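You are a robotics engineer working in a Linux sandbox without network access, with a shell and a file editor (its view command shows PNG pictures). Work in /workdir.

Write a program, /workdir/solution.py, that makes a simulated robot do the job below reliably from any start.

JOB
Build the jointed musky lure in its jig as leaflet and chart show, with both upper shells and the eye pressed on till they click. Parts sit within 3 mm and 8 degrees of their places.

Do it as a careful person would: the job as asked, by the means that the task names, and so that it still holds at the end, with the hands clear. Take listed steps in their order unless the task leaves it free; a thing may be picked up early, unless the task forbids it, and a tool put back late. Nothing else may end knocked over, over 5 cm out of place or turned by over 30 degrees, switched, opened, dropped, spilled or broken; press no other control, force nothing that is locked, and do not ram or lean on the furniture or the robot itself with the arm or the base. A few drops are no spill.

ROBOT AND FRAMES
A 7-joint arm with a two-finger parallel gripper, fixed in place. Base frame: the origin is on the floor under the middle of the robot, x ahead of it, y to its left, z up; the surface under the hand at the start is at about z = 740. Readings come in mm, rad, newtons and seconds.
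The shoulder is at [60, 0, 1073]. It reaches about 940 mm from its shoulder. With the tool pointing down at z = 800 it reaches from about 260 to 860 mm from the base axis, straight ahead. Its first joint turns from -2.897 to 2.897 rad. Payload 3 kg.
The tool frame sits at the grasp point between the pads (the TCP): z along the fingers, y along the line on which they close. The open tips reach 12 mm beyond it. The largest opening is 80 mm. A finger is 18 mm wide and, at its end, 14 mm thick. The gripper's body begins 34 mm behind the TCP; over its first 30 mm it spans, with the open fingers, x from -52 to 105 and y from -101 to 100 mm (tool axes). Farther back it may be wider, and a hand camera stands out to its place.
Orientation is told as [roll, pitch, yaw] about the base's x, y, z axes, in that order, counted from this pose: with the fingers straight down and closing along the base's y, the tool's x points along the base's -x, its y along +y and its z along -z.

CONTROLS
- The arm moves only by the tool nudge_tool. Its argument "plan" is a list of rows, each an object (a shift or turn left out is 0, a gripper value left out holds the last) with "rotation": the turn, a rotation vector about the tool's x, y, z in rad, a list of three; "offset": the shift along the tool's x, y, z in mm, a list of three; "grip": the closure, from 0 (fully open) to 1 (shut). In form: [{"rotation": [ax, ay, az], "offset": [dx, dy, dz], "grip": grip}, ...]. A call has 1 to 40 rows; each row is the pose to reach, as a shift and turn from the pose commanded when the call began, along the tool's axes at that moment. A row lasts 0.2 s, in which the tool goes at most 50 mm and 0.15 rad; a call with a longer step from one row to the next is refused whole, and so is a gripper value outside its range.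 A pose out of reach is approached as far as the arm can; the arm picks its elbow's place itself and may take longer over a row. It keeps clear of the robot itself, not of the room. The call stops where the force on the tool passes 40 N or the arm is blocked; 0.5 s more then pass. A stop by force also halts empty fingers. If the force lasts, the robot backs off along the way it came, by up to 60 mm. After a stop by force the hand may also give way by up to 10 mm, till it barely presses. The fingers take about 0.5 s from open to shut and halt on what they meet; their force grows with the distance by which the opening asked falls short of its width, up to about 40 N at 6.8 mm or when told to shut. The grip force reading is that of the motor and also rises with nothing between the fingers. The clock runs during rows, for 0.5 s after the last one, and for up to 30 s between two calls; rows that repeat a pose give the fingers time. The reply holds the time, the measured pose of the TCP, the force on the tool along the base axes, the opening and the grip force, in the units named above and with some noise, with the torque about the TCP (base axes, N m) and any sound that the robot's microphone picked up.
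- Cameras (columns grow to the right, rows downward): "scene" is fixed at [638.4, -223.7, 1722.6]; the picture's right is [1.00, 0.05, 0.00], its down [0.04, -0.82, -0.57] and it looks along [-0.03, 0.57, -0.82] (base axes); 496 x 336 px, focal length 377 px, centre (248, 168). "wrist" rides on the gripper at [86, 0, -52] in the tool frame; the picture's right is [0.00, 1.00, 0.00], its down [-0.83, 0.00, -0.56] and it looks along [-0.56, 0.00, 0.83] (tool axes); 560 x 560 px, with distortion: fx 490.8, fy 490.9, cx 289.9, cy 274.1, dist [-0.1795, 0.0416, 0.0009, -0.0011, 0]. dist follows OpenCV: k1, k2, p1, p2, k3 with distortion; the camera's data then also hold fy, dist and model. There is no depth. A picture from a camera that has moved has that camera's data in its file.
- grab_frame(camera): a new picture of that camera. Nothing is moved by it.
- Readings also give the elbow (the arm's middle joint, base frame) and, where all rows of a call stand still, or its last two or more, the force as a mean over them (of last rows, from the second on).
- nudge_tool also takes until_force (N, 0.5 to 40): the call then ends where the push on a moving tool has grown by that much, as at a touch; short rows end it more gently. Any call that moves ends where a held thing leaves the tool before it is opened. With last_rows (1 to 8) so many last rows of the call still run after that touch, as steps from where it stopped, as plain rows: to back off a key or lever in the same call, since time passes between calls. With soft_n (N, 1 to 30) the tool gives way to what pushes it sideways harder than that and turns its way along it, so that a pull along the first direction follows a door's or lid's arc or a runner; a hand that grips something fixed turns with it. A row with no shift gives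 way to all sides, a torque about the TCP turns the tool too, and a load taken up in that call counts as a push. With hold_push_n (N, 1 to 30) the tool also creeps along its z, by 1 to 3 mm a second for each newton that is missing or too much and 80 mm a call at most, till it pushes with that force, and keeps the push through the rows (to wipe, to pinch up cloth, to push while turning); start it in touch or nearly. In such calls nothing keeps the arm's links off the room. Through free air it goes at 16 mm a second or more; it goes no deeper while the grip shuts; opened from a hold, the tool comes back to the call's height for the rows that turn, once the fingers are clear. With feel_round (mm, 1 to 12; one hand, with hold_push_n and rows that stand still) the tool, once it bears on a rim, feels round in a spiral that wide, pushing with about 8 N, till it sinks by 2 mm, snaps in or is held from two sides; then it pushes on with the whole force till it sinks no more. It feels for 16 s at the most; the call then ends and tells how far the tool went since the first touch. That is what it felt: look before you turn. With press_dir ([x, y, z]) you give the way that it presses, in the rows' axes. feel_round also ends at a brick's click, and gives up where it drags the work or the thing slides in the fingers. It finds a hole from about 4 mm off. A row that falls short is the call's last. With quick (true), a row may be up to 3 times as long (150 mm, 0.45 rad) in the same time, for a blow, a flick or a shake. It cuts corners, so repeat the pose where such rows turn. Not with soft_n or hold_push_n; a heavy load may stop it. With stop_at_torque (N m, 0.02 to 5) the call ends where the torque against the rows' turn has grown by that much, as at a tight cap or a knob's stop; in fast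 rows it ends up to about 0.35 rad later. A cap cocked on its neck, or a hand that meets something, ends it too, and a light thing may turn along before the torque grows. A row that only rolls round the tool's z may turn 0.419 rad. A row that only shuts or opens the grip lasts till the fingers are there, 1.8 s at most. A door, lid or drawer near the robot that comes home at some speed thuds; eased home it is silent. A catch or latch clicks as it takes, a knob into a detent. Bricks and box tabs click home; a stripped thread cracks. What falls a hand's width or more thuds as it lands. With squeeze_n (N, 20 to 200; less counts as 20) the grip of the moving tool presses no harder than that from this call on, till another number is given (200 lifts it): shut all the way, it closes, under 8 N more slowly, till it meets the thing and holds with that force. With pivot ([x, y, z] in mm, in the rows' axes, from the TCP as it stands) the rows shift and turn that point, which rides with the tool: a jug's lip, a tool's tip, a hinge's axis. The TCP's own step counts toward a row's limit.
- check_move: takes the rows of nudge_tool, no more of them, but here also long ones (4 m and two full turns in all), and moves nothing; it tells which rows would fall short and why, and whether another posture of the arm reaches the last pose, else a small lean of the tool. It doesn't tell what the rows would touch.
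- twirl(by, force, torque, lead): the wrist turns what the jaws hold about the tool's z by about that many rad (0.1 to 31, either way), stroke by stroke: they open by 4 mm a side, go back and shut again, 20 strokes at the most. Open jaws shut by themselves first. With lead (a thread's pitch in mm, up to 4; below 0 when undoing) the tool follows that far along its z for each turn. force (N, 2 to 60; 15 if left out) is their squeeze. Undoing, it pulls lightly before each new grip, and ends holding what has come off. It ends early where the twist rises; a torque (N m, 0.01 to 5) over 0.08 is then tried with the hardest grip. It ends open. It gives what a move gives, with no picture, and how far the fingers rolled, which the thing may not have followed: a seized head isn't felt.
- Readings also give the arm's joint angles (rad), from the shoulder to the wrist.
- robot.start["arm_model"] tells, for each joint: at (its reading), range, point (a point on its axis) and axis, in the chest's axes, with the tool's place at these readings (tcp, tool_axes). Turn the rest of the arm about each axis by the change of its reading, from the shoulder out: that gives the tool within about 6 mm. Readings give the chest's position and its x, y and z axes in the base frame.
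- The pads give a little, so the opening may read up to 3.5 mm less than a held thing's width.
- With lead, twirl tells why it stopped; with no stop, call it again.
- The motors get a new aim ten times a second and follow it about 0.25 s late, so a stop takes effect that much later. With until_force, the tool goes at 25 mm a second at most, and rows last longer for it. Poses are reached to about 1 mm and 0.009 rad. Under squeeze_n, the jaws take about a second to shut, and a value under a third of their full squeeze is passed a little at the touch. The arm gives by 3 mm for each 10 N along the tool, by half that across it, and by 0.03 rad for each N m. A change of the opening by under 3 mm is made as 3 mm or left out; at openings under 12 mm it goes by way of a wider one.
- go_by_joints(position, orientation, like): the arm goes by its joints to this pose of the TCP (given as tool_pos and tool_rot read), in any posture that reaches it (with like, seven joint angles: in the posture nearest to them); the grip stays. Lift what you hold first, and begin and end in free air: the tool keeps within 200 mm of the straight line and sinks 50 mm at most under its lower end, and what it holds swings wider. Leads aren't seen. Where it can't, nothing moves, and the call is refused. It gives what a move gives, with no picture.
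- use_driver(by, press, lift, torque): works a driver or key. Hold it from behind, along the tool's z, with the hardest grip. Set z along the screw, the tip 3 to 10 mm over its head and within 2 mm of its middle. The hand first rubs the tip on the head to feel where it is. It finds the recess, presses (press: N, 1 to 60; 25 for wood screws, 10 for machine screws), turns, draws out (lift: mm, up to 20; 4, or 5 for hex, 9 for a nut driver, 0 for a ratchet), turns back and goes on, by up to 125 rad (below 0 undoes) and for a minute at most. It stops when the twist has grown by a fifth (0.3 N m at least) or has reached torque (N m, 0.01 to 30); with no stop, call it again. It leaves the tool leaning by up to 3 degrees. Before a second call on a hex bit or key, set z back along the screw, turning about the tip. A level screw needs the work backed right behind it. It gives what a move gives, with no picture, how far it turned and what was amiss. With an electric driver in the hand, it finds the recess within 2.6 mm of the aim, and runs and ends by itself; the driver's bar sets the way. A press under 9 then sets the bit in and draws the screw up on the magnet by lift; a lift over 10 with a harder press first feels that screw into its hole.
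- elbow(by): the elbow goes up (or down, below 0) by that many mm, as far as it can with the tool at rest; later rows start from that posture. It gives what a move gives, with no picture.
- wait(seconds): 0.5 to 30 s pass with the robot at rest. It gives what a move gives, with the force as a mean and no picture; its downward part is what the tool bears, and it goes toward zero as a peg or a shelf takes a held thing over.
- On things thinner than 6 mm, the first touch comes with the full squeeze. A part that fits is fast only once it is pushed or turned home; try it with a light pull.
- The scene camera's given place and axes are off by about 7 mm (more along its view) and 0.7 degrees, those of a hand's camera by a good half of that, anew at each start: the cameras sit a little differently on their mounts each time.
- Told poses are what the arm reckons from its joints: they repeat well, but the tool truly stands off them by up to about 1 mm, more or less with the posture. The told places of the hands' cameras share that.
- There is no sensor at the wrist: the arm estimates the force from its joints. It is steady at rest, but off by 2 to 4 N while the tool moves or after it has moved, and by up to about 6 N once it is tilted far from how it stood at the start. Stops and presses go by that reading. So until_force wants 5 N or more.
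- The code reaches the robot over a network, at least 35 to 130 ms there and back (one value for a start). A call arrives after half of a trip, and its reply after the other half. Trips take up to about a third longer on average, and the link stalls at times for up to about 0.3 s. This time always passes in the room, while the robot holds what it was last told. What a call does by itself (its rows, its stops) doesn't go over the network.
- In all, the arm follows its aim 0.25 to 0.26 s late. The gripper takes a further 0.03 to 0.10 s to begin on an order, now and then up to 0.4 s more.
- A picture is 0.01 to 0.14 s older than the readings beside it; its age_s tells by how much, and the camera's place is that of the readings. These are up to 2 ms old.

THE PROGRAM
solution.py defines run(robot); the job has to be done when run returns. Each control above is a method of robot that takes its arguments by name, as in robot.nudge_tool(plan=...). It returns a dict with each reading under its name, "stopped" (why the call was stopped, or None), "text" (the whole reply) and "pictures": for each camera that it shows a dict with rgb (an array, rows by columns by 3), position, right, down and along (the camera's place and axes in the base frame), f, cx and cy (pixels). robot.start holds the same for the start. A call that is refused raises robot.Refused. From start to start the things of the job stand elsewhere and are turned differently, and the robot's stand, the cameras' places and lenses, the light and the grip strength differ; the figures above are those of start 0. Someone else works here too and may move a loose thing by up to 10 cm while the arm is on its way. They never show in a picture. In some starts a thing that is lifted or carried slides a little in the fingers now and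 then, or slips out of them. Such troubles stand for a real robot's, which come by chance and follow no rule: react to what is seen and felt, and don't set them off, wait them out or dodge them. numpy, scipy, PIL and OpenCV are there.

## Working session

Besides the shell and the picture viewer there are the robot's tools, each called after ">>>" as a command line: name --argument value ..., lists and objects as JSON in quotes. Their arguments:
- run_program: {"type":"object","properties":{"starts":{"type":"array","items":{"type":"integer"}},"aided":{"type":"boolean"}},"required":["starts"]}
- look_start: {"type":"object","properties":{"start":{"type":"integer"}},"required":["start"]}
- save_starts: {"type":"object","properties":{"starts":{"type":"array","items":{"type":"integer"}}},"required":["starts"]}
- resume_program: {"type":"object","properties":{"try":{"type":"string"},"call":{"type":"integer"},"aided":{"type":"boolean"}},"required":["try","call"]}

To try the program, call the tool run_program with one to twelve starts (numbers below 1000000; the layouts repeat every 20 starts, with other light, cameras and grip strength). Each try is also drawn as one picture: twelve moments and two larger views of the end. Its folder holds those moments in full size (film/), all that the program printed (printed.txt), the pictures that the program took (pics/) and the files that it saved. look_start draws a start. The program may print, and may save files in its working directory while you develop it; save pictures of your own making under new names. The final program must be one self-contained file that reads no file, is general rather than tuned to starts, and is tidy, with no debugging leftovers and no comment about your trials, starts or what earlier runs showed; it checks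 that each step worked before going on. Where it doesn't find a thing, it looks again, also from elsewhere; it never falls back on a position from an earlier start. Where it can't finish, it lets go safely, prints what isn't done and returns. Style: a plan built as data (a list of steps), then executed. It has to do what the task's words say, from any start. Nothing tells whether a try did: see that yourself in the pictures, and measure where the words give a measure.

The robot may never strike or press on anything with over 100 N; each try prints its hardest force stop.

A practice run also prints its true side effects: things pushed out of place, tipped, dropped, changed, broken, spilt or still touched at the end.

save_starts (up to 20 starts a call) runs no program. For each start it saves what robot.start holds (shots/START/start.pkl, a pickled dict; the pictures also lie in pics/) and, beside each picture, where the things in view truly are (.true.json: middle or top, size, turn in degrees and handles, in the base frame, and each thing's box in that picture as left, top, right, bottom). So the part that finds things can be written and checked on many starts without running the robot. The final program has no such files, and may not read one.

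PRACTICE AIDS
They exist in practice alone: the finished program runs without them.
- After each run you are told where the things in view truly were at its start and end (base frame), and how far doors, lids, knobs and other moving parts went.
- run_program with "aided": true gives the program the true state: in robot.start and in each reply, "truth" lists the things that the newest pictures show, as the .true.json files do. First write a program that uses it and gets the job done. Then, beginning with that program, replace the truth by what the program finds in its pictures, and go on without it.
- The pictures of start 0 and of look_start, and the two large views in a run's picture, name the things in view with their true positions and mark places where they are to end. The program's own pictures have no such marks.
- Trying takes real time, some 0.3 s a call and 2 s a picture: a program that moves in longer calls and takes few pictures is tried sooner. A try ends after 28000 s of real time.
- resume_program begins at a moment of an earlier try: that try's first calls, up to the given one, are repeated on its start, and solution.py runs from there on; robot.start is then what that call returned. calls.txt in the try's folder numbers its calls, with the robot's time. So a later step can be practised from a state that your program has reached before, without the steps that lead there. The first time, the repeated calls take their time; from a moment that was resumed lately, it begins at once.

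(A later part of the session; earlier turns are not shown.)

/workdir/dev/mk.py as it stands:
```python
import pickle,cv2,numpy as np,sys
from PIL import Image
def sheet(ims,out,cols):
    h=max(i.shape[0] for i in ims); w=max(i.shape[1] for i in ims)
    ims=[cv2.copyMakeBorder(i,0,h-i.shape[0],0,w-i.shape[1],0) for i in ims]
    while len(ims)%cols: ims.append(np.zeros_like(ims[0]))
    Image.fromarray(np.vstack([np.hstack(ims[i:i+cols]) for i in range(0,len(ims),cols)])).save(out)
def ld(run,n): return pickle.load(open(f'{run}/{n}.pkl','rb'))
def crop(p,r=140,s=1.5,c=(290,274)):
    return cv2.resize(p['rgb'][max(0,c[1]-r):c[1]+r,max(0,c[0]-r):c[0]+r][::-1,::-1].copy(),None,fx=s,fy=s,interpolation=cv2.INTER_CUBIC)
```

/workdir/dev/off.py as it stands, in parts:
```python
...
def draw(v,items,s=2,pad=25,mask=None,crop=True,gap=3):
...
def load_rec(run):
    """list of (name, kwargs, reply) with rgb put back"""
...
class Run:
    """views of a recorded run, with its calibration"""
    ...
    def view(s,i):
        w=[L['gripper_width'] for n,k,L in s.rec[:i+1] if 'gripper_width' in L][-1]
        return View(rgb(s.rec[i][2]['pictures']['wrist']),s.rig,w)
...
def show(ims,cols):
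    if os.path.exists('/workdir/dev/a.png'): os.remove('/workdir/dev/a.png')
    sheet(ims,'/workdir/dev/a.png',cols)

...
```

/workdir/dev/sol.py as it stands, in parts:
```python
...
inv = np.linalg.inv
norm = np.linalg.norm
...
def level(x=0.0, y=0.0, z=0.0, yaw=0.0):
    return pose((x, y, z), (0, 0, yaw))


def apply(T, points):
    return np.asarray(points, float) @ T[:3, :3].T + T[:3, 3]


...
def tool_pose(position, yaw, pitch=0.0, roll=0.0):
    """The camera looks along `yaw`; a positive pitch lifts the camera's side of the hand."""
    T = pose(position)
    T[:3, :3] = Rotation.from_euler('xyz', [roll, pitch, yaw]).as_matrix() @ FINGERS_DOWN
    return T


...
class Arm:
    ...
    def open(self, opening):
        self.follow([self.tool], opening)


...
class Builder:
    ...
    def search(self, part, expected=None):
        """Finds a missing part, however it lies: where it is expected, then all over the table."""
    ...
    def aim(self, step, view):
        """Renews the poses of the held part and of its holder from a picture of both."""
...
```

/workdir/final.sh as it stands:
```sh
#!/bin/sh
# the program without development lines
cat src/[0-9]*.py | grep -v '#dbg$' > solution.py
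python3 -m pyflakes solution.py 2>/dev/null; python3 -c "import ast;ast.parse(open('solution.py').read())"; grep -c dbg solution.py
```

View /workdir/dev/b3018.png

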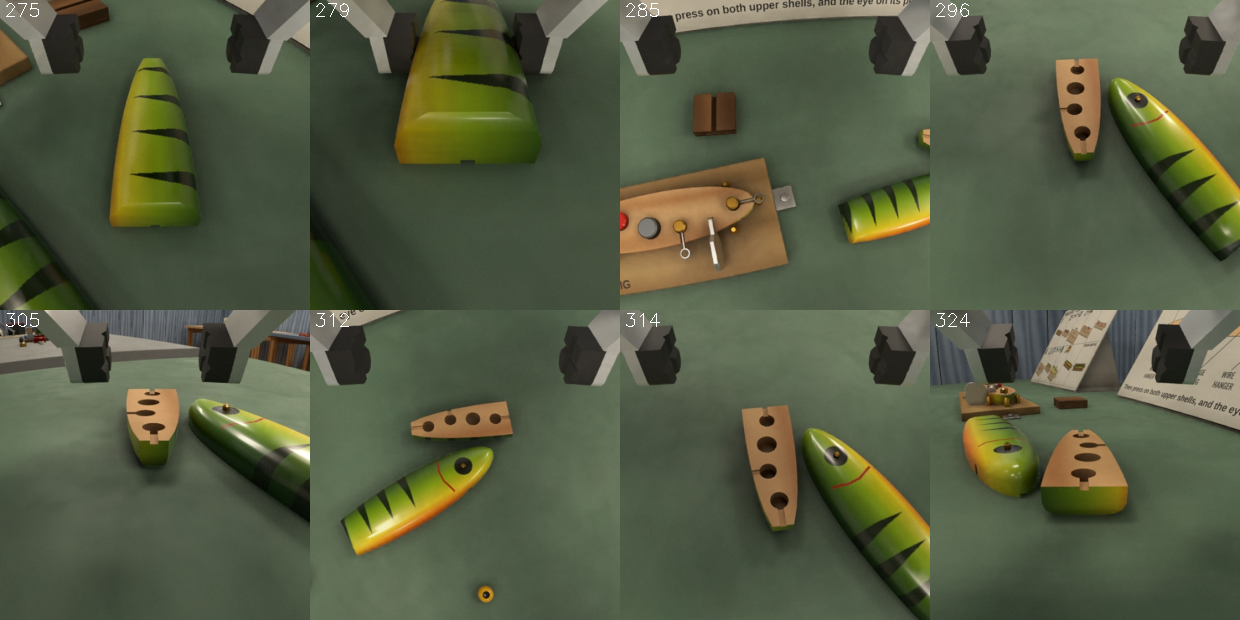

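```bash
cd /workdir; ./build.sh dev/dbg.py; cat src/3_trace.py; cat dev/exp9.py; cat dev/lg.sh
```

```text
# ---------------------------------------------------------------- finding a part that has fallen

def tint(view, part, table_colour, known):
    """A picture of how well each pixel's colour speaks for the part; little where a known thing explains it."""
    red, blue = np.moveaxis(chroma(view.image) - table_colour, -1, 0)
    if 'shell' in part:
        match = blue < -0.42
    elif part == 'rattle chamber':
        match = red > 0.9
    elif part == 'diving lip' or 'slug' in part:
        match = (red + blue > 0.18) & (red - blue < 0.35)
    else:
        match = (blue < -0.45) & (red > 0.1)
    wood = [b for t in known for b in t.bodies()[:1] if t.name == 'jig' or 'lower' in t.name]
    rest = [b for t in known for b in t.bodies()[t.name == 'jig' or 'lower' in t.name:]]
    likely = match * (0.3 + 0.7 * view.cover(rest, 1))
    if 'shell' in part:
        likely = np.maximum(likely, (red > 0.24) * (0.3 + 0.7 * view.cover(wood + rest, 1)))
    likely = np.where(view.cover(), likely, 0.3)
    return cv2.GaussianBlur(likely.astype(np.float32), (0, 0), 2)


def scattered(rng, count, shift, turn):
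    poses = np.tile(np.eye(4), (count, 1, 1))
    poses[1:, :3, :3] = Rotation.from_rotvec(rng.normal(0, turn, (count - 1, 3))).as_matrix()
    poses[1:, :3, 3] = rng.normal(0, shift, (count - 1, 3))
    return poses


def right_way_up(part, T):
    return T @ FLIPS[part] if part in FLIPS and T[2, 2] < 0 else T


def nearest_rest(thing):
    """The axis that points up when a part rests on the end or side that is nearest to the table."""
    x, y, z = thing.pose[2, :3]
    if abs(z) > 0.7 or 'shell' in thing.name:
        return np.array([0, 0, np.sign(z)])
    side = np.array([x, y * (thing.name != 'diving lip'), 0])
    return side / (norm(side) + 1e-9)


def laid(thing, up):
    """The pose of a part that is turned about its middle till its axis `up` points up, and put on the table."""
    T = thing.pose.copy()
    T[:3, :3] = Rotation.align_vectors([[0, 0, 1]], [T[:3, :3] @ up])[0].as_matrix() @ T[:3, :3]
    T[:3, 3] += apply(thing.pose - T, thing.shape.middle)
    return raised(T, TABLE - apply(T, np.vstack(thing.shape.bodies))[:, 2].min())


class Hunt:
    """A random search, in several views, for a part that may lie in any way near an expected pose."""

    def __init__(self, views, part, table_colour, known):
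        self.views, self.part, self.rng = views, part, np.random.default_rng(0)
        self.masks = [v.cover() for v in views]
        self.tints = [tint(v, part, table_colour, known) for v in views]
        self.paints = [((chroma(v.image) - table_colour)[..., 1] < -0.42).astype(np.float32) for v in views]
        self.origin, relief = SHOULDER[:2] - 1100, np.zeros((1100, 1100), np.float32)
        for body in sorted((b for t in known for b in t.bodies()), key=lambda b: b[:, 2].max()):
            corners = ((body[:, :2] - self.origin) / 2).round().astype(np.int32)
            cv2.fillConvexPoly(relief, cv2.convexHull(corners), float(body[:, 2].max() - TABLE))
        self.relief = cv2.erode(relief, disc(1)), cv2.dilate(relief, disc(3))
        core = SHAPES['barrel' if part in WIRES else part]
        self.centred = pose(-core.middle)
        self.shape = core.at(self.centred)
        corners = np.vstack(self.shape.bodies)
        self.size = norm(corners, axis=1).max()
        self.corners = self.rng.permutation(corners)[:24]
        self.inside = corners[self.rng.integers(len(corners), size=(24, 2))].mean(1) * 0.9

    def colour(self, poses):
        """How well the colours suit each pose; nothing where the part would be buried or would float."""
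        points = self.inside @ poses[:, :3, :3].transpose(0, 2, 1) + poses[:, None, :3, 3]
        corners = self.corners @ poses[:, :3, :3].transpose(0, 2, 1) + poses[:, None, :3, 3]
        buried = (poses[:, 2, 3] < self.ground(poses[:, :3, 3], 0) - 4) | (points[..., 2].min(1) < TABLE - 1)
        floats = (np.hstack([corners, points])[..., 2] - self.ground(np.hstack([corners, points]), 1)).min(1) > 5
        return ~buried * ~floats * np.mean([lookup(t, v.project(points)).mean(1) for v, t in zip(self.views, self.tints)], 0)

    def ground(self, points, widened):
        return TABLE + lookup(self.relief[widened], (points[..., :2] - self.origin) / 2, cv2.INTER_NEAREST)

    def edges(self, shape, poses, blur=0):
        return np.mean([best_of(v, shape, poses, m, blur, 2.5 * EDGE) for v, m in zip(self.views, self.masks)], 0)

    def seeds(self, expected, count=30000):
        if 'shell' in self.part:
            poses = expected @ inv(self.centred) @ scattered(self.rng, count, 30, [0.3, 0.2, 0.35])
            poses[::6] = poses[::6] @ pose(turn=(PI, 0, 0))
        else:
            poses = scattered(self.rng, count, 0, 2)
            poses[:, :2, 3] = expected[:2, 3] + self.rng.normal(0, 55, (count, 2))
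        poses[:, 2, 3] = TABLE + self.rng.uniform(2, 45, count)
        poses = poses[np.argsort(-self.colour(poses))]
        if 'shell' in self.part:
            poses = np.vstack([[expected @ inv(self.centred)], poses[:5000]])
            poses = poses[np.argsort(-self.score(poses, 4))]
        return poses

    def score(self, poses, blur):
        enough = 0.2 if self.part == 'diving lip' else 0.6
        return np.minimum(self.colour(poses), enough) ** 0.5 * self.edges(self.shape, poses, blur)

    def narrow(self, seeds, shake):
        """Shakes the seeds less and less, and keeps fewer and fewer of them."""
        for shift in np.geomspace(shake, 0.5, 9):
            best = []
            for seed in seeds:
                poses = seed @ scattered(self.rng, min(600, 8000 // len(seeds)), shift, min(0.4, 1.8 * shift / self.size))
                scores = self.score(poses, min(4, int(shift)))
                best.append((scores.max(), poses[scores.argmax()]))
            seeds = [T for _, T in sorted(best, key=itemgetter(0))[int(0.4 * len(best)):]]
        return seeds

    def with_wire(self, barrel):
        """The hanger or link to which a barrel belongs."""
        offset = level(19 * (self.part == 'joint link'))
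        rest = HANGER_WIRE if self.part == 'wire hanger' else wire(7, 31) + cylinder(BARREL).at(level(38))
        fans = [barrel @ level(yaw=yaw) @ pose((0, 0, 8)) @ scattered(self.rng, 150, 0.4, 0.1) @ pose((0, 0, -8))
                for yaw in ALL_ROUND]
        return np.vstack(fans)[np.argmax(np.concatenate([self.edges(rest.two_sided(), fan) for fan in fans]))] @ offset

    def refine(self, T):
        shape, middle = SHAPES[self.part], pose(SHAPES[self.part].middle)

        def moved(x):
            return T @ middle @ pose(x[:3], x[3:]) @ inv(middle)

        sights = [(v, m, shape, lambda x, v: inv(v.camera) @ moved(x)) for v, m in zip(self.views, self.masks)]
        x, quality, _ = fit(sights, [2, 2, 2, 0.15, 0.15, 0.15], (5, 3, 2, 1.5))
        return Thing(self.part, right_way_up(self.part, moved(x)), quality)

    def merit(self, thing):
        """The fit's quality, less for wrong colours, for few views of it, and for the wrong face up."""
        core = thing.pose @ level(-19 * (self.part == 'joint link')) @ inv(self.centred)
        merit = thing.quality - max(0, 0.25 - self.colour(core[None])[0]) + 0.05 * (self.part == 'diving lip')
        merit -= 0.2 * max(0, len(self.views) - 1 - len(facing(self.views, core, 4)))
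        if self.part == 'glass eye' or 'shell' in self.part:
            upright = thing.pose[2, 2] > 0
            face = apply(core, self.inside if 'shell' in self.part else [[0, 0, 5.2 if upright else -5.2]])
            painted = np.mean([lookup(p, v.project(face)).mean() for v, p in zip(self.views, self.paints)])
            thing.painted = painted  #dbg
            merit -= 0.25 * ((painted > 0.42) != (upright == ('upper' in self.part)))
        return float(merit)

    def settle(self, seeds):
        """The part as it lies near the seeds; squarely on the table, where that suits the pictures about as well."""
        found = self.narrow(seeds, 1.5 + self.size / 10)
        if self.part == 'diving lip':
            found += self.narrow([right_way_up(self.part, found[-1] @ self.centred) @ inv(self.centred)] * 12, 3)
        if 'shell' in self.part:
            found += [self.narrow([found[-1] @ pose(turn=turn)] * 3, 7)[-1] for turn in PI * np.eye(3)]
        else:
            found += self.narrow(found[-1] @ scattered(self.rng, 120, 0.5, 2), 1.5)
        if self.part == 'glass eye':
            found += [T @ pose((0, 0, -1), (PI, 0, 0)) for T in found]
        poses = [self.with_wire(T @ self.centred) if self.part in WIRES else T @ self.centred for T in found]
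        best = max((self.refine(T) for T in poses), key=self.merit)
        for up in ([0, 0, 1], nearest_rest(best)):
            guess = laid(best, up)
            resting = best_fit(self.views, [(self.part, guess)], 3, 0.1 * (self.part not in ROUND_PARTS or up[2] == 0), count=4)
            close = angle_between(guess, best.pose) < 0.07 and norm(apply(guess - best.pose, best.shape.middle)) < 2
            if close or self.merit(resting) > self.merit(best) - 0.05:
                return resting
        return best

    def find(self, expected):
        """Tries the likeliest places one after the other; None if the part is at none of them."""
        seeds, things = self.seeds(expected), [best_fit(self.views, [(self.part, expected)], 3, 0.1, count=4)]
        while len(things) < 6 and len(seeds) and not any(self.merit(t) > SURE for t in things):
            here = norm(seeds[:, :2, 3] - seeds[0, :2, 3], axis=1) < 10 + self.size / 2
            things.append(self.settle(seeds[here][:60]))
            seeds = seeds[~here]
        best = max(things, key=self.merit)
        self.tried = things  #dbg
        return best if self.merit(best) > CLEAR + 0.04 else None




# ---- development only: resumed after a pop; presses on as the job would
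def run(robot):
    b = Builder.__new__(Builder); b.arm = arm = Arm(robot)
    head, tail = level(568, 387.5, 752, -PI / 4), level(462, 494, 752, -PI / 4)
    b.built = [Thing('jig', head @ level(-58)), Thing('tabs', head @ level(-58)), Thing('upper tail shell', tail @ level(z=SEAM), step=PLAN[11]),
               Thing('upper head shell', head @ level(z=SEAM), step=PLAN[12]), Thing('glass eye', head @ level(z=SEAM) @ level(*EYE_SEAT), step=PLAN[13])]
    b.loose, b.walls, b.held, b.clicks = [], NO_POINTS, None, 0
    arm.pops = 1
    take = arm.take
    def loud(reply):
        take(reply); print(np.round(arm.tool[:3, 3], 1), reply.get('heard'), (reply.get('stopped') or '')[:60])
    arm.take = loud
    try: b.press_home()
    except Unfinished as e: print(e)
    arm.take = take
    b.overview(head[:3, 3], 220)
#!/bin/sh
# dev/lg.sh run [from [to]] : log without moves
grep -v '  mv \|  snap \| stock ' runs/$1/log.txt | sed 's/  */ /g; s/\[ /[/g; s/ \]/]/g' | awk -F'[][ ]' -v a=${2:-0} -v b=${3:-99999} '$2>=a && $2<=b' | cut -c1-230
```

>>> run_program --starts '[3018,3013,3004]' --aided true

```text
start 3018: the program ran to its end; ended at 1310 s after 668 calls; force stops 2, the hardest at 40 N; side effects: none; picture: runs/036_start3018/film.png
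truly, at the start (base frame, mm): lower head shell middle [112.0, 501.0, 749.0], turned -105.0 degrees; lower tail shell middle [314.0, 692.0, 749.0], turned 121.0 degrees; wire hanger middle [567.0, 464.0, 748.0], turned 131.0 degrees; wire hanger middle [218.0, 746.0, 748.0], turned 36.0 degrees; wire hanger middle [449.0, 664.0, 748.0], turned -43.0 degrees; joint link middle [394.0, 391.0, 748.0], turned -123.0 degrees; large ballast slug middle [490.0, 323.0, 748.0], turned 60.0 degrees; small ballast slug middle [557.0, 291.0, 748.0], turned 44.0 degrees; rattle chamber middle [592.0, 500.0, 748.0], turned -67.0 degrees; diving lip middle [661.0, 457.0, 763.0], turned -54.0 degrees; upper head shell middle [694.0, 209.0, 751.0], turned -43.0 degrees; upper tail shell middle [737.0, 317.0, 749.0], turned -86.0 degrees; glass eye middle [611.0, 117.0, 745.0], turned -160.0 degrees
truly, at the end (base frame, mm): lower head shell middle [517.0, 401.0, 761.0], turned -66.0 degrees; lower tail shell middle [425.0, 528.0, 761.0], turned -45.0 degrees; wire hanger middle [503.0, 378.0, 769.0], turned -159.0 degrees; wire hanger middle [549.0, 324.0, 772.0], turned -71.0 degrees; wire hanger middle [405.0, 524.0, 769.0], turned -135.0 degrees; wire hanger middle [391.0, 561.0, 769.0], turned 136.0 degrees; joint link middle [473.0, 481.0, 774.0], turned 135.0 degrees; large ballast slug middle [505.0, 412.0, 769.0], turned 56.0 degrees; small ballast slug middle [433.0, 516.0, 769.0], turned 91.0 degrees; rattle chamber middle [503.0, 444.0, 769.0], turned -65.0 degrees; diving lip middle [379.0, 317.0, 758.0], turned 135.0 degrees; upper head shell middle [694.0, 209.0, 751.0], turned -43.0 degrees; upper tail shell middle [737.0, 317.0, 749.0], turned -86.0 degrees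; glass eye middle [611.0, 117.0, 745.0], turned -160.0 degrees; slotted block middle [657.0, 454.0, 747.0], turned -53.0 degrees; leaflet middle [502.0, 872.0, 873.0], turned -44.0 degrees
Trying again: the part has slipped from the fingers.
Trying again: the diving lip does not go in.
Trying again: the part has slipped from the fingers.
Trying again: the diving lip does not go in.
Trying again: the diving lip does not go in.
Trying again: the diving lip does not go in.
Trying again: the diving lip does not go in.
Trying again: the diving lip does not go in.
Trying again: the diving lip does not go in.
Trying again: the diving lip does not go in.
Trying again: the diving lip does not go in.
Trying again: the diving lip does not go in.
Trying again: the diving lip does not go in.
Trying again: the diving lip does not go in.
Trying again: the diving lip does not go in.
Trying again: the diving lip does not go in.
Trying again: the diving lip does not go in.
Trying again: the diving lip does not go in.
Trying again: the diving lip does not go in.
Trying again: the diving lip does not go in.
Stopped: the diving lip could not be set in. Not done: diving lip, upper tail shell, upper head shell, glass eye.

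start 3013: the program ran to its end; ended at 430 s after 263 calls; force stops 0; side effects: none; picture: runs/036_start3013/film.png
truly, at the start (base frame, mm): lower head shell middle [392.0, 248.0, 749.0], turned -168.0 degrees; lower tail shell middle [344.0, 684.0, 749.0], turned 140.0 degrees; wire hanger middle [394.0, 568.0, 748.0], turned 99.0 degrees; wire hanger middle [561.0, 528.0, 748.0], turned 2.0 degrees; joint link middle [561.0, 599.0, 748.0], turned 135.0 degrees; large ballast slug middle [694.0, 215.0, 748.0], turned 74.0 degrees; small ballast slug middle [842.0, 60.0, 748.0], turned 30.0 degrees; rattle chamber middle [570.0, 267.0, 748.0], turned 127.0 degrees; diving lip middle [745.0, 427.0, 763.0], turned -8.0 degrees; upper head shell middle [661.0, 57.0, 751.0], turned 141.0 degrees; upper tail shell middle [751.0, 129.0, 749.0], turned 43.0 degrees; glass eye middle [582.0, 209.0, 745.0], turned -134.0 degrees; slotted block middle [744.0, 422.0, 747.0], turned -8.0 degrees
truly, at the end (base frame, mm): lower head shell middle [603.0, 352.0, 761.0], turned -45.0 degrees; lower tail shell middle [496.0, 459.0, 761.0], turned -45.0 degrees; wire hanger middle [477.0, 454.0, 769.0], turned -132.0 degrees; wire hanger middle [461.0, 491.0, 769.0], turned 136.0 degrees; wire hanger middle [662.0, 294.0, 769.0], turned -46.0 degrees; wire hanger middle [599.0, 324.0, 769.0], turned -132.0 degrees; joint link middle [537.0, 419.0, 769.0], turned 135.0 degrees; diving lip middle [613.0, 296.0, 770.0], turned -44.0 degrees; upper head shell middle [603.0, 352.0, 781.0], turned -45.0 degrees; upper tail shell middle [496.0, 459.0, 779.0], turned -45.0 degrees; glass eye middle [640.0, 316.0, 793.0], turned -120.0 degrees; slotted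 block middle [744.0, 422.0, 747.0], turned -8.0 degrees; leaflet middle [596.0, 780.0, 873.0], turned -43.0 degrees; lure chart middle [970.0, 445.0, 873.0], turned -37.0 degrees
The lure is built.

start 3004: the program ran to its end; ended at 423 s after 267 calls; force stops 0; side effects: none; picture: runs/036_start3004/film.png
truly, at the start (base frame, mm): lower head shell middle [229.0, 414.0, 749.0], turned -29.0 degrees; lower tail shell middle [396.0, 672.0, 749.0], turned 18.0 degrees; wire hanger middle [284.0, 789.0, 748.0], turned 140.0 degrees; wire hanger middle [376.0, 391.0, 748.0], turned 119.0 degrees; wire hanger middle [477.0, 612.0, 748.0], turned -112.0 degrees; wire hanger middle [220.0, 822.0, 748.0], turned 76.0 degrees; joint link middle [294.0, 697.0, 748.0], turned 156.0 degrees; large ballast slug middle [579.0, 577.0, 748.0], turned -93.0 degrees; small ballast slug middle [702.0, 306.0, 748.0], turned -56.0 degrees; rattle chamber middle [757.0, 383.0, 748.0], turned 31.0 degrees; diving lip middle [718.0, 456.0, 763.0], turned -33.0 degrees; upper head shell middle [690.0, 207.0, 751.0], turned 126.0 degrees; upper tail shell middle [662.0, 98.0, 749.0], turned 122.0 degrees; glass eye middle [761.0, 245.0, 745.0], turned 25.0 degrees
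truly, at the end (base frame, mm): lower head shell middle [568.0, 388.0, 761.0], turned -45.0 degrees; lower tail shell middle [461.0, 493.0, 761.0], turned -44.0 degrees; wire hanger middle [563.0, 360.0, 769.0], turned -128.0 degrees; wire hanger middle [441.0, 489.0, 769.0], turned -134.0 degrees; wire hanger middle [426.0, 526.0, 769.0], turned 136.0 degrees; wire hanger middle [626.0, 330.0, 769.0], turned -46.0 degrees; joint link middle [502.0, 453.0, 769.0], turned 136.0 degrees; diving lip middle [577.0, 331.0, 770.0], turned -45.0 degrees; upper head shell middle [568.0, 388.0, 781.0], turned -45.0 degrees; upper tail shell middle [461.0, 493.0, 779.0], turned -45.0 degrees; glass eye middle [604.0, 351.0, 793.0], turned 41.0 degrees; slotted block middle [716.0, 452.0, 747.0], turned -33.0 degrees; lure chart middle [905.0, 498.0, 873.0], turned -45.0 degrees; leaflet middle [573.0, 812.0, 873.0], turned -41.0 degrees
Trying again: the joint link has slid in the fingers.
The lure is built.
```

```bash
cd /workdir
grep -n "=====\|TROUBLE" runs/036_start3018/log.txt | head -20 | cut -c1-120; dev/lg.sh 036_start3018 215 300 | head -60
```

```text
57:[52 85s] ===== lower tail shell
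78:[66 116s] ===== lower head shell
99:[80 140s] ===== joint link
123:[94 161s] ===== rattle chamber
146:[108 179s] ===== small slug
169:[122 199s] ===== large slug
192:[136 217s] ===== wire hanger
216:[150 242s] ===== wire hanger
240:[164 268s] ===== wire hanger
264:[178 289s] ===== wire hanger
291:[197 319s] TROUBLE the part has slipped from the fingers
328:[222 360s] ===== diving lip
362:[242 410s] TROUBLE the diving lip does not go in
366:[244 414s] TROUBLE the part has slipped from the fingers
437:[295 517s] TROUBLE the diving lip does not go in
472:[317 557s] TROUBLE the diving lip does not go in
508:[340 607s] TROUBLE the diving lip does not go in
544:[363 651s] TROUBLE the diving lip does not go in
579:[385 690s] TROUBLE the diving lip does not go in
615:[408 740s] TROUBLE the diving lip does not go in
[217 353s] in hand 0.75 0.79 [0. 0.05 0.] -0.1 | true [1.4 0.1] dz -0.3 dyaw -0 tilt 1
[217 353s] refit lower head shell 0.81 [0.57 -0.06] -0.0 | true [1.7 0.3] dz 0.0 dyaw -0 tilt 0
[219 358s] proud 0.19 [0.72 -0.23]
[222 360s] refit lower head shell 0.82 [-0.13 0.11] 0.15 | true [1.6 0.4] dz 0.0 dyaw 0 tilt 0
[222 360s] wire 0.86 1.51
[222 360s] check wire hanger 0.7 [0.43 -0.15] 1.66 | true [1.2 1.] dz 0.0 dyaw 2 tilt 0
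[222 360s] ===== diving lip
[222 360s] choose block with lip [662.59 456.42] cost 0.29 direct True open 20.0 [0. 0. -0.99]
[224 363s] look block with lip 0.59 moved [0.21 0.68] -0.1 | true [1.8 0.1] dz 0.0 dyaw 0 tilt 0
[224 363s] choose block with lip [662.8 457.09] cost 0.29 direct True open 20.0 [0. 0. -1.12]
[226 367s] look block with lip 0.66 moved [-0.04 -0.03] 0.21 | true [1.8 0.1] dz 0.0 dyaw 0 tilt 0
[230 372s] shut 3.1 4.0 0.8 [-0.59 0. -0.75] -0.0 | true [1.9 -0.] dz 0.0 dyaw 0 tilt 2
[233 376s] refit lower head shell 0.83 [-0.61 -0.57] -0.07 | true [1. -0.2] dz 0.0 dyaw -0 tilt 0
[235 380s] proud 11.25 [-0.44 -0.61]
[236 382s] proud 10.25 [0.83 -0.04]
[237 384s] proud 10.25 [-0.37 0.45]
[238 387s] proud 10.25 [1.12 -0.61]
[239 389s] proud 9.95 [-1.57 0.66]
[240 391s] proud 10.15 [0.27 -0.04]
[242 410s] proud 7.35 [-3.48 -5.63]
[242 410s] TROUBLE the diving lip does not go in
[243 411s] set down 0.04 [379.66 316.73] [0. 0. 2.01] 775.47
[244 414s] TROUBLE the part has slipped from the fingers
[255 432s] inspect diving lip diving lip [483.68 362.06 740.] 0 4 -> (array([421.44, 345.13, 742.]), 0.9, 90, True, '| true [1.8 -0.3] dz 2.0 dyaw -23 tilt 90')
[255 432s] choose diving lip [421.44 345.13] cost 8.71 direct False open 64 [-0. -33.8 72.8]
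[257 443s] look diving lip 0.49 moved [-0.04 -0.68] 0.0 | true [1.8 -1.] dz 2.0 dyaw -23 tilt 90
[262 451s] shut 46.6 48 1.0 [0. 0. 0.] 0.0 | true [1.4 -0.8] dz 0.8 dyaw -128 tilt 90
[263 452s] set down 1.69 [358.35 295.61] [-0. 56. -63.84] 761.25
[277 482s] inspect diving lip diving lip [358.35 295.61 740.] 0 4 -> (array([358.86, 295.5 , 740.]), 0.55, 0, False, '| true [1.9 -0.5] dz 0.0 dyaw -180 tilt 180')
[277 482s] choose diving lip [358.86 295.5] cost 0.2 direct True open 20.0 [0. 0. 24.92]
[279 488s] look diving lip 0.79 moved [-0.16 -0.02] -0.18 | true [1.7 -0.5] dz 0.0 dyaw -180 tilt 180
[283 492s] shut 3.1 4.0 0.73 [0.12 0. 0.09] 0.0 | true [1.8 0.4] dz 0.0 dyaw 180 tilt 180
[286 497s] refit lower head shell 0.31 [-1.34 0.16] -1.95 | true [9.6 11.] dz 1.0 dyaw 10 tilt 6
[288 500s] proud 28.27 [0.27 2.32]
[289 501s] proud 28.27 [0.27 2.32]
[290 503s] proud 28.17 [0.2 2.25]
[291 504s] proud 28.17 [-0.15 2.46]
[292 506s] proud 28.07 [-0.15 2.32]
[293 507s] proud 27.97 [-0.22 2.25]
[295 517s] proud 22.57 [-3.61 -7.51]
[295 517s] TROUBLE the diving lip does not go in
[296 518s] set down 0.05 [379.66 316.73] [0. 0. -0.55] 776.33
[300 528s] choose diving lip [379.66 316.73] cost 0.29 direct True open 20.0 [0. 0. -0.61]
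```

```bash
cd /workdir; sed -n 340,368p runs/036_start3018/log.txt | sed 's/  */ /g' | cut -c1-210; python3 dev/hist.py 036_start3018 "lower head shell" 220 260; grep -n "LIP\|BLADE\|lip" src/1_shapes.py; cd dev; python3 - <<'EOF'
import cv2,numpy as np,glob
fs=sorted(glob.glob('../runs/036_start3018/pics/*_wrist.png'),key=lambda f:int(f.split('/')[-1].split('_')[0]))
ns=[int(f.split('/')[-1].split('_')[0]) for f in fs]
pick=[f for f,n in zip(fs,ns) if 228<=n<=256][:6]
ims=[]
for f in pick:
    im=cv2.imread(f)[::-1,::-1]; im=cv2.resize(im,(400,400),interpolation=cv2.INTER_AREA); cv2.putText(im,f[-13:-10],(4,16),0,.6,(255,255,255),1); ims.append(im)
cv2.imwrite('c3018.png',np.vstack([np.hstack(ims[:3]),np.hstack(ims[3:6])]))
EOF
```

```text
[230 372s] snap [0.2 0. 0.2]
[230 372s] shut 3.1 4.0 0.8 [-0.59 0. -0.75] -0.0 | true [ 1.9 -0. ] dz 0.0 dyaw 0 tilt 2
[231 373s] mv [656.8 452.4 800.9] err [-0.4 -0.1 0.4] F [0.4, -1.0, -0.8] w 2.9 q 0.03 0.02
[232 376s] mv [539. 361.8 818.9] err [-0.3 0.8 -0.6] F [1.0, -1.4, -1.5] w 2.9 q 0.06 -0.1
[233 376s] snap [ 0.1 -0.2 -0.5]
[233 376s] refit lower head shell 0.83 [-0.61 -0.57] -0.07 | true [ 1. -0.2] dz 0.0 dyaw -0 tilt 0
[234 378s] mv [536.4 357.4 805.8] err [ 0.7 -0.2 2.3] F [-0.6, -2.0, 3.8] w 2.9 q 0.03 -0.12
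[235 380s] mv [535. 357.5 798.7] err [-0.7 -0.1 19.2] F [-0.3, -2.4, 0.7] w 2.9 q 0.03 -0.12 stopped in row 7: the force on the tool changed by as much as was asked; the commanded pose now lies on the row's lin
[235 380s] proud 11.25 [-0.44 -0.61]
[236 382s] mv [536.3 357. 797.7] err [ 0.1 -0.1 18.2] F [-0.9, -0.8, 0.6] w 2.9 q 0.03 -0.12 stopped in row 8: the force on the tool changed by as much as was asked; the commanded pose now lies on the row's lin
[236 382s] proud 10.25 [ 0.83 -0.04]
[237 384s] mv [535.8 358.2 797.7] err [ 0.6 0.1 18.2] F [-0.9, -1.9, -0.1] w 2.9 q 0.04 -0.12 stopped in row 9: the force on the tool changed by as much as was asked; the commanded pose now lies on the row's li
[237 384s] proud 10.25 [-0.37 0.45]
[238 387s] mv [536.1 356.4 797.7] err [-0.6 -0.2 18.2] F [0.2, -1.9, -0.6] w 2.9 q 0.04 -0.12 stopped in row 9: the force on the tool changed by as much as was asked; the commanded pose now lies on the row's li
[238 387s] proud 10.25 [ 1.12 -0.61]
[239 389s] mv [535.1 359.2 797.4] err [ 0.3 0.6 17.9] F [0.0, -2.5, 1.7] w 2.9 q 0.04 -0.12 stopped in row 7: the force on the tool changed by as much as was asked; the commanded pose now lies on the row's line
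[239 389s] proud 9.95 [-1.57 0.66]
[240 391s] mv [535.9 357.4 797.6] err [ 0.2 -0.2 18.1] F [-0.2, -1.4, 1.8] w 2.9 q 0.04 -0.11 stopped in row 10: the force on the tool changed by as much as was asked; the commanded pose now lies on the row's l
[240 391s] proud 10.15 [ 0.27 -0.04]
[241 409s] mv [529.3 356.2 794.8] err [-6.6 -1.2 -2.8] F [6.5, -8.5, 8.5] w 2.9 q 0.04 -0.11 the tool went since the first touch: [-6.7, -1.4, -2.5]
[242 410s] mv [529.3 356.1 794.8] err [-1. 1.2 -2.5] F [6.9, -5.4, 2.5] w 3.0 q 0.04 -0.11
[242 410s] proud 7.35 [-3.48 -5.63]
[242 410s] TROUBLE the diving lip does not go in
[243 411s] mv [527. 356.4 817.9] err [-2.3 0.3 -1.9] F [2.2, -3.4, -0.2] w 2.9 q 0.05 -0.12
[243 411s] set down 0.04 [379.66 316.73] [0. 0. 2.01] 775.47
[244 414s] mv [443.5 338.3 800.3] err [68.8 27.1 4.8] F [1.7, -1.0, -0.3] w 0.0 q 0.07 -0.04 stopped in row 5: the held thing left the tool; the commanded pose is now the measured one
[244 414s] TROUBLE the part has slipped from the fingers
[245 415s] mv [443.5 338. 825.2] err [ 0. -0.3 -0.1] F [0.7, -2.2, -0.9] w 0.0 q 0.07 -0.05
[246 418s] mv [461.9 344.1 950.1] err [-0.9 -0.1 0.1] F [-0.3, -0.4, -0.8] w 80.0 q 0.08 0.01
220 nudge_tool [([533.0, 422.0, 761.0], -45.0, 0)]
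235 nudge_tool [([533.0, 423.0, 763.0], -45.0, 8)]
236 nudge_tool [([533.0, 423.0, 763.0], -44.0, 11)]
237 nudge_tool [([533.0, 424.0, 763.0], -44.0, 11)]
239 nudge_tool [([533.0, 424.0, 762.0], -45.0, 6)]
240 nudge_tool [([533.0, 424.0, 763.0], -44.0, 11)]
241 nudge_tool [([531.0, 422.0, 761.0], -45.0, 0)]
243 nudge_tool [([530.0, 423.0, 775.0], -45.0, 10)]
244 nudge_tool [([520.0, 409.0, 769.0], -59.0, 7)]
85:def lip():
116:LIP_SEAT = level(46.5, -32.8)
120:BLADE = Shape(lip().bodies[:1], lip().lines[:1] + lip().lines[2:])
122:LIP_IN_BLOCK = level(0, 4.8, 5)
126:FLIPS = {name: pose((0, 0, 16), (PI, 0, 0)) for name in ('joint link', 'wire hanger') + ROUND_PARTS[:3]}
127:FLIPS['diving lip'] = pose((0, 0, 36), (0, PI, 0))
148:    'diving lip': lip(),
150:    'block with lip': SLOTTED_BLOCK.at(inv(LIP_IN_BLOCK)) + lip(),
```

View /workdir/dev/c3018.png

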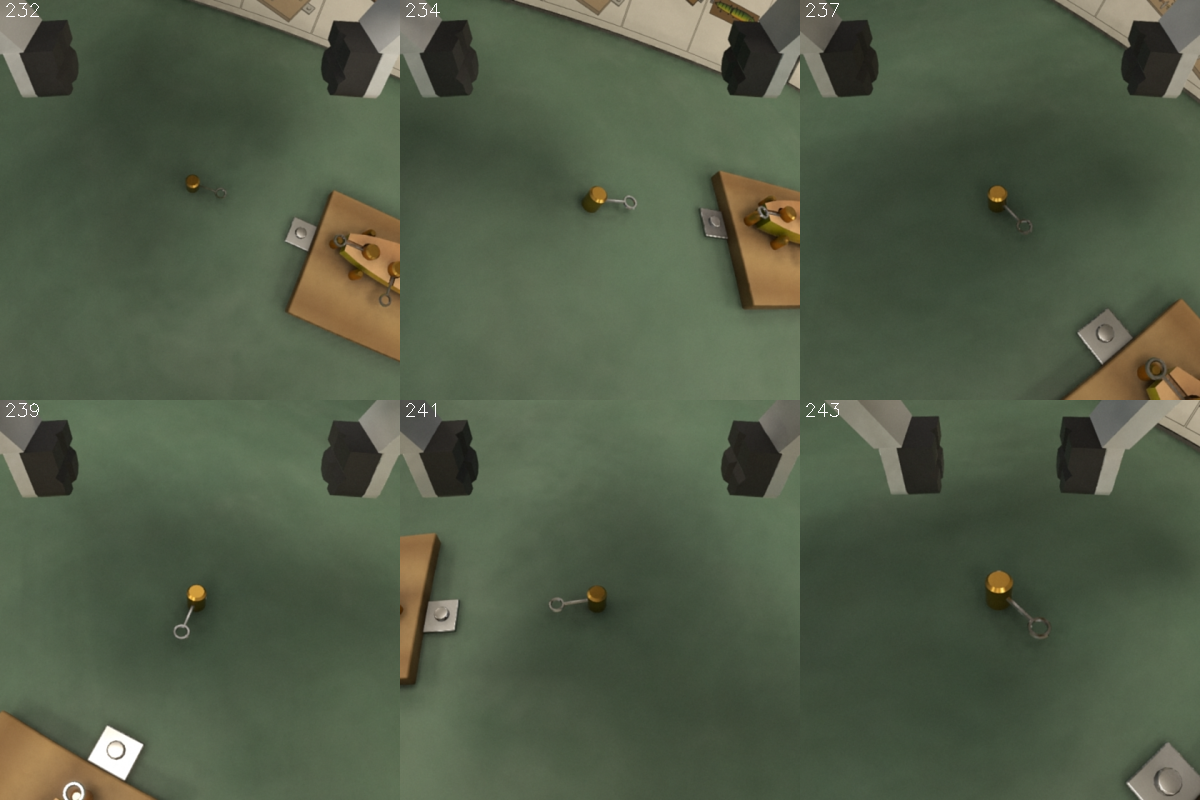

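```bash
cd /workdir; sed -n 60,127p src/1_shapes.py; cd dev; cat > t77.py <<'EOF'
from off import *
R=Run('036_start3018')
for i in (226,230,231,232,233,234,235,236,237,238,239,240,241,242,243):
    tr={t['name']:t for t in R.rec[i][2].get('truth') or []}
    if 'diving lip' in tr and 'lower head shell' in tr:
        l,h=tr['diving lip'],tr['lower head shell']
        d=level(yaw=np.radians(-45))[:3,:3].T@(np.array(l['centre'])-h['centre'])
        print(i,d.round(1),l['yaw'],{k:v for k,v in l.items() if k in('tilt','foot_top_z','size')},'head',h['centre'],h['yaw'],h.get('tilt'))
print(l)
show([draw(R.view(i),[],s=1,crop=False)[:400,80:480] for i in (226,230,233)],3)
EOF
python3 t77.py
```

```text
    return cylinder(BARREL, sunk) + HANGER_WIRE


def link(sunk=0.0):
    return cylinder(BARREL, sunk).at(level(-19)) + cylinder(BARREL, sunk).at(level(19)) + wire(-12, 12)


def shell_rim(outline, z, scale=1.0, inset=0.0):
    x, w = np.array(outline, float)
    x = x * (1 - inset / x[-1])
    side = np.c_[x, w * scale, np.full(len(x), z)]
    return np.vstack([side, side[::-1] * [1, -1, 1], side[:1]])


def shell_body(outline):
    """An upper shell: seam at z = 0, back at z = 18."""
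    return np.vstack([shell_rim(outline, *ring) for ring in SHELL_PROFILE])


def lower_shell(outline, pockets):
    body = shell_body(outline) * [1, 1, -1] + [0, 0, SEAM]
    rims = [circle(r, SEAM, x, y) for x, y, r in pockets]
    return Shape([body], [shell_rim(outline, SEAM)] + rims)


def lip():
    """A polished plate, of which mainly the upper edge shows; blade and tang are symmetric about z = 18."""
    blade, tang = [(-24, 28), (-17, 36), (1.7, 36), (8.3, 28)], [(8.3, 26), (22.3, 26), (24, 24.3)]
    bodies = [np.array([[x, y, h] for x in (-2, 2) for y, z in top for h in (z, 36 - z)], float) for top in (blade, tang)]
    chamfers = [np.array([[x, *a], [x, *b]], float) for x in (-2, 2) for a, b in (blade[:2], blade[2:])]
    half = [(-23.8, 10.2), (-17, 17.7), (1.7, 17.7), (8.3, 10), (8.3, 7.7), (23.8, 7.7)]
    face = [(y, 18 + z) for y, z in half] + [(y, 18 - z) for y, z in half[::-1]]
    faces = [np.array([[x, *corner] for corner in face + face[:1]]) for x in (2, -2)]
    return Shape(bodies, [rectangle(-2, 2, -17, 1.7, 36), rectangle(-2, 2, 8.3, 22.3, 26)] + chamfers, faces=faces)


def jig():
    peg = turned([(3.9, 0), (3.9, 11.2), (2.4, 14)])
    pegs = [(152.3, 0), (-152.3, 0)] + [(x, s * y) for x, y in JIG_PEGS for s in (1, -1)]
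    board = Shape([box(*JIG_BOARD, -JIG_HEIGHT, 0)], [rectangle(*JIG_BOARD, 0)])
    return board + Shape([peg + [x, y, 0] for x, y in pegs] + [box(-36.7, -33.3, -14.5, 14.5, 0, 11.5)])


SEAM = 18.0
POCKET_DEPTH = 9.0
JIG_HEIGHT = 12.0
JIG_BOARD = (-167.15, 167.15, -65.35, 45.45)
JIG_TABS = Shape([box(s * 167, s * 189, -11, 11, -JIG_HEIGHT, -8) for s in (1, -1)])
JIG_PEGS = [(-128.95, 17.7), (-48.15, 24.95), (-8.55, 28.6), (123.0, 22.5)]
SHELL_PROFILE = [(0, 1, 0), (6, 1, 0), (11, 0.975, 0.2), (15, 0.83, 1.8), (17, 0.64, 2.5), (18, 0.35, 3.5)]
HEAD = [[-90, -70, -50, -30, -10, 10, 30, 50, 65, 76, 84, 88, 90],
        [20.7, 23.6, 25.5, 26.6, 27, 26.4, 24.7, 21.6, 17.9, 13.8, 9.3, 5.1, 1.6]]
TAIL = [[-55, -40, -20, 0, 20, 40, 55], [7.3, 12, 15.7, 18.05, 19.5, 20.2, 20.4]]
HEAD_POCKETS = [(-74, 0, 6.5), (-45, 5, 9), (-14, -7, 10.5), (16, -11, 6.5), (70, 0, 6.5)]
TAIL_POCKETS = [(-36, 0, 6.5), (-11, -5, 6.5), (14, -3, 8), (39, 0, 6.5)]
EYE_PROFILE = [(7, 0), (7.5, 0.6), (7.5, 7.5), (6.6, 9.35), (4.2, 10.55)]
LIP_SEAT = level(46.5, -32.8)
EYE_SEAT = (52.0, 0.0, 18.2)
BARREL = 5.9          # the radius of the brass ends of link and hangers
HANGER_WIRE = wire(7, 20.5) + Shape([], [circle(r, 8, 25.2) for r in (3.55, 4.75)])
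BLADE = Shape(lip().bodies[:1], lip().lines[:1] + lip().lines[2:])
SLOTTED_BLOCK = Shape([box(-24, 24, -24, 24, 0, 14)], [rectangle(-24, -3, -24, 24, 14), rectangle(3, 24, -24, 24, 14)])
LIP_IN_BLOCK = level(0, 4.8, 5)
ROUND_PARTS = ('rattle chamber', 'small slug', 'large slug', 'glass eye')

# How a part that is the same either way up turns over into itself.
FLIPS = {name: pose((0, 0, 16), (PI, 0, 0)) for name in ('joint link', 'wire hanger') + ROUND_PARTS[:3]}
FLIPS['diving lip'] = pose((0, 0, 36), (0, PI, 0))
226 [ 65.8 115.3   2. ] -54.0 {'size': [4.0, 48.0, 36.0], 'tilt': 0, 'foot_top_z': [745.0, 781.0]} head [533.0, 422.0, 761.0] -45.0 0
230 [ 65.8 115.3   2. ] -54.0 {'size': [4.0, 48.0, 36.0], 'tilt': 2, 'foot_top_z': [745.0, 781.0]} head [533.0, 422.0, 761.0] -45.0 0
231 [ 65.8 113.8   9. ] -53.0 {'size': [4.0, 48.0, 36.0], 'tilt': 10, 'foot_top_z': [748.0, 792.0]} head [533.0, 422.0, 761.0] -45.0 0
232 [ 45.3 -33.9  27. ] -45.0 {'size': [4.0, 48.0, 36.0], 'tilt': 10, 'foot_top_z': [766.0, 810.0]} head [533.0, 422.0, 761.0] -45.0 0
233 [ 45.3 -33.9  27. ] -45.0 {'size': [4.0, 48.0, 36.0], 'tilt': 10, 'foot_top_z': [766.0, 810.0]} head [533.0, 422.0, 761.0] -45.0 0
234 [ 46.7 -35.4  16. ] -45.0 {'size': [4.0, 48.0, 36.0], 'tilt': 1, 'foot_top_z': [760.0, 795.0]} head [533.0, 422.0, 761.0] -45.0 0
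235 [ 47.4 -34.6  11. ] -45.0 {'size': [4.0, 48.0, 36.0], 'tilt': 11, 'foot_top_z': [752.0, 796.0]} head [533.0, 423.0, 763.0] -45.0 8
236 [ 48.1 -33.9  10. ] -45.0 {'size': [4.0, 48.0, 36.0], 'tilt': 11, 'foot_top_z': [751.0, 795.0]} head [533.0, 423.0, 763.0] -44.0 11
237 [ 48.1 -33.9  10. ] -45.0 {'size': [4.0, 48.0, 36.0], 'tilt': 11, 'foot_top_z': [751.0, 795.0]} head [533.0, 424.0, 763.0] -44.0 11
238 [ 48.8 -34.6  10. ] -45.0 {'size': [4.0, 48.0, 36.0], 'tilt': 11, 'foot_top_z': [751.0, 795.0]} head [533.0, 424.0, 763.0] -44.0 11
239 [ 46.7 -33.9  11. ] -45.0 {'size': [4.0, 48.0, 36.0], 'tilt': 11, 'foot_top_z': [751.0, 795.0]} head [533.0, 424.0, 762.0] -45.0 6
240 [ 48.1 -33.9  10. ] -45.0 {'size': [4.0, 48.0, 36.0], 'tilt': 11, 'foot_top_z': [751.0, 795.0]} head [533.0, 424.0, 763.0] -44.0 11
241 [ 45.3 -39.6  10. ] -44.0 {'size': [4.0, 48.0, 36.0], 'tilt': 5, 'foot_top_z': [752.0, 790.0]} head [531.0, 422.0, 761.0] -45.0 0
242 [ 45.3 -39.6  10. ] -44.0 {'size': [4.0, 48.0, 36.0], 'tilt': 5, 'foot_top_z': [752.0, 790.0]} head [531.0, 422.0, 761.0] -45.0 0
243 [ 44.5 -41.7  19. ] -44.0 {'size': [4.0, 48.0, 36.0], 'tilt': 5, 'foot_top_z': [775.0, 813.0]} head [530.0, 423.0, 775.0] -45.0 10
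{'name': 'diving lip', 'centre': [532.0, 362.0, 794.0], 'size': [4.0, 48.0, 36.0], 'yaw': -44.0, 'tilt': 5, 'foot_top_z': [775.0, 813.0]}
```

View /workdir/dev/a.png

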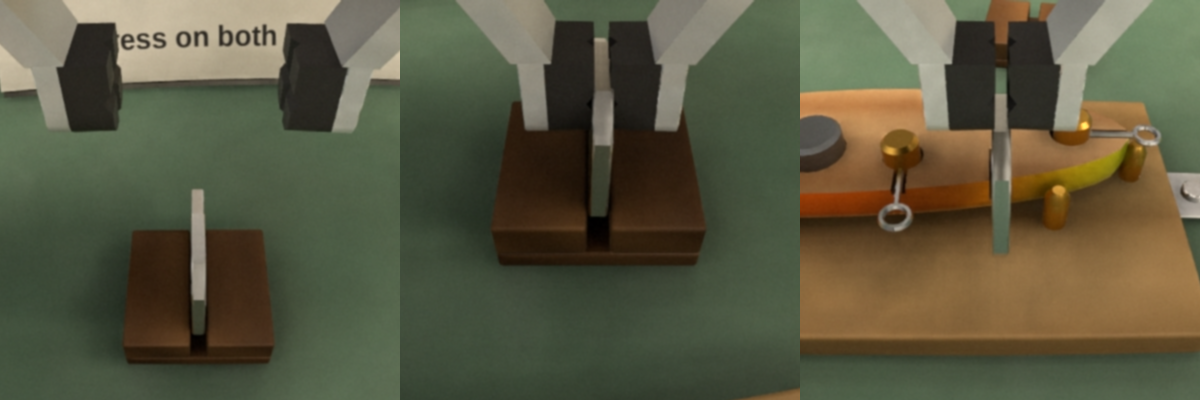

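```bash
cd /workdir
cd dev; cat > t78.py <<'EOF'
# lips: in-hand change between shut and aim (truth), and number of lowering tries
from off import *
import re
out=[]
for d in sorted(glob.glob('/workdir/runs/0[123]*_start*/log.txt')):
    name=d.split('/')[-2]
    if name<'017': continue
    L=open(d).read().split('\n')
    idx=[i for i,l in enumerate(L) if re.search(r'\] shut [\d.]+ 4\.0 ',l)]
    if not idx: continue
    try: rec=load_rec(os.path.dirname(d))
    except Exception: continue
    for i in idx[:2]:
        c=int(L[i][1:].split()[0]); rest=[l for l in L[i+1:i+60] if '  mv' not in l and '  snap' not in l]
        if not rest or 'refit' not in rest[0]: continue
        a=int(rest[0][1:].split()[0]); n=0
        for l in rest[1:]:
            if 'proud' in l: n+=1
            else: break
        def rel(k):
            r=rec[k][2]; t=[t for t in r.get('truth') or [] if t['name']=='diving lip']
            m=[x[2] for x in rec[:k+1] if 'tool_pos' in x[2]][-1]
            if not t: return None
            T=tool_pose(m['tool_pos'],m['tool_rot'][2],m['tool_rot'][1],m['tool_rot'][0])
            return apply(inv(T),t[0]['centre']),t[0]['tilt']
        p,q=rel(c),rel(a)
        if p and q: out.append((name,c,a,(q[0]-p[0]).round(1),p[1],q[1],n))
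pickle.dump(out,open('lips.pkl','wb'))
print(len(out),'tries',np.bincount([o[-1] for o in out]))
for o in out:
    if norm(o[3])>2.2 or abs(o[5]-o[4])>2 or o[-1]>2: print(o)
EOF
python3 t78.py
```

```text
83 tries [ 0 56  2 19  0  1  3  2]
('017_start6', 220, 223, array([ 0.4, -0.1,  0.1]), 1, 0, 3)
('019_start31', 238, 241, array([ 0.1,  0.1, -0. ]), 1, 0, 3)
('019_start39', 283, 286, array([-0.2,  0.3, -0.5]), 1, 1, 3)
('020_start47', 497, 500, array([0.1, 0.7, 0.2]), 0, 0, 3)
('020_start52', 288, 291, array([0.3, 0.8, 0.1]), 1, 1, 3)
('022_start63', 222, 225, array([-0.8, -0.5, -0.5]), 0, 0, 6)
('022_start70', 188, 191, array([0.6, 0. , 0.2]), 0, 0, 3)
('023_start71', 170, 173, array([0.5, 0.4, 0.3]), 2, 1, 3)
('023_start74', 181, 184, array([0.3, 0.3, 0.7]), 1, 1, 5)
('023_start75', 170, 173, array([-0.2,  0.1,  0.2]), 0, 1, 3)
('023_start76', 192, 195, array([ 0.2, -0.2,  0.6]), 1, 0, 3)
('023_start77', 213, 216, array([ 0.4, -0.6,  0.3]), 2, 2, 3)
('025_start83', 237, 240, array([-0.5,  0.1,  0.3]), 0, 0, 6)
('025_start86', 276, 279, array([0.8, 0.7, 0.3]), 1, 1, 3)
('028_start90', 171, 174, array([ 0.6, -0.4,  0.8]), 0, 1, 3)
('029_start87', 200, 203, array([0.4, 1.1, 0.2]), 0, 0, 3)
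('029_start96', 205, 208, array([ 0.2, -0.1,  0.2]), 0, 0, 3)
('029_start98', 209, 212, array([ 0.8, -0.2,  2.7]), 0, 2, 1)
('029_start99', 205, 208, array([-0. , -0.1,  0.5]), 0, 0, 3)
('031_start103', 243, 246, array([-0.4,  0.1,  3. ]), 1, 2, 1)
('033_start120', 170, 173, array([-0.8, -0.3,  0.2]), 0, 0, 3)
('033_start122', 283, 286, array([-0. , -0.8,  0.3]), 0, 0, 3)
('033_start126', 206, 209, array([-0.3,  0.2,  0.3]), 1, 0, 3)
('033_start127', 212, 215, array([ 1. , -0.7,  0.2]), 1, 0, 6)
('033_start130', 204, 207, array([-1.5, -0.1,  0.4]), 0, 0, 3)
('036_start3018', 230, 233, array([ 1.5,  0.2, 13.6]), 2, 10, 7)
('036_start3018', 283, 286, array([-0. , -0.2, -0. ]), 180, 180, 7)
```

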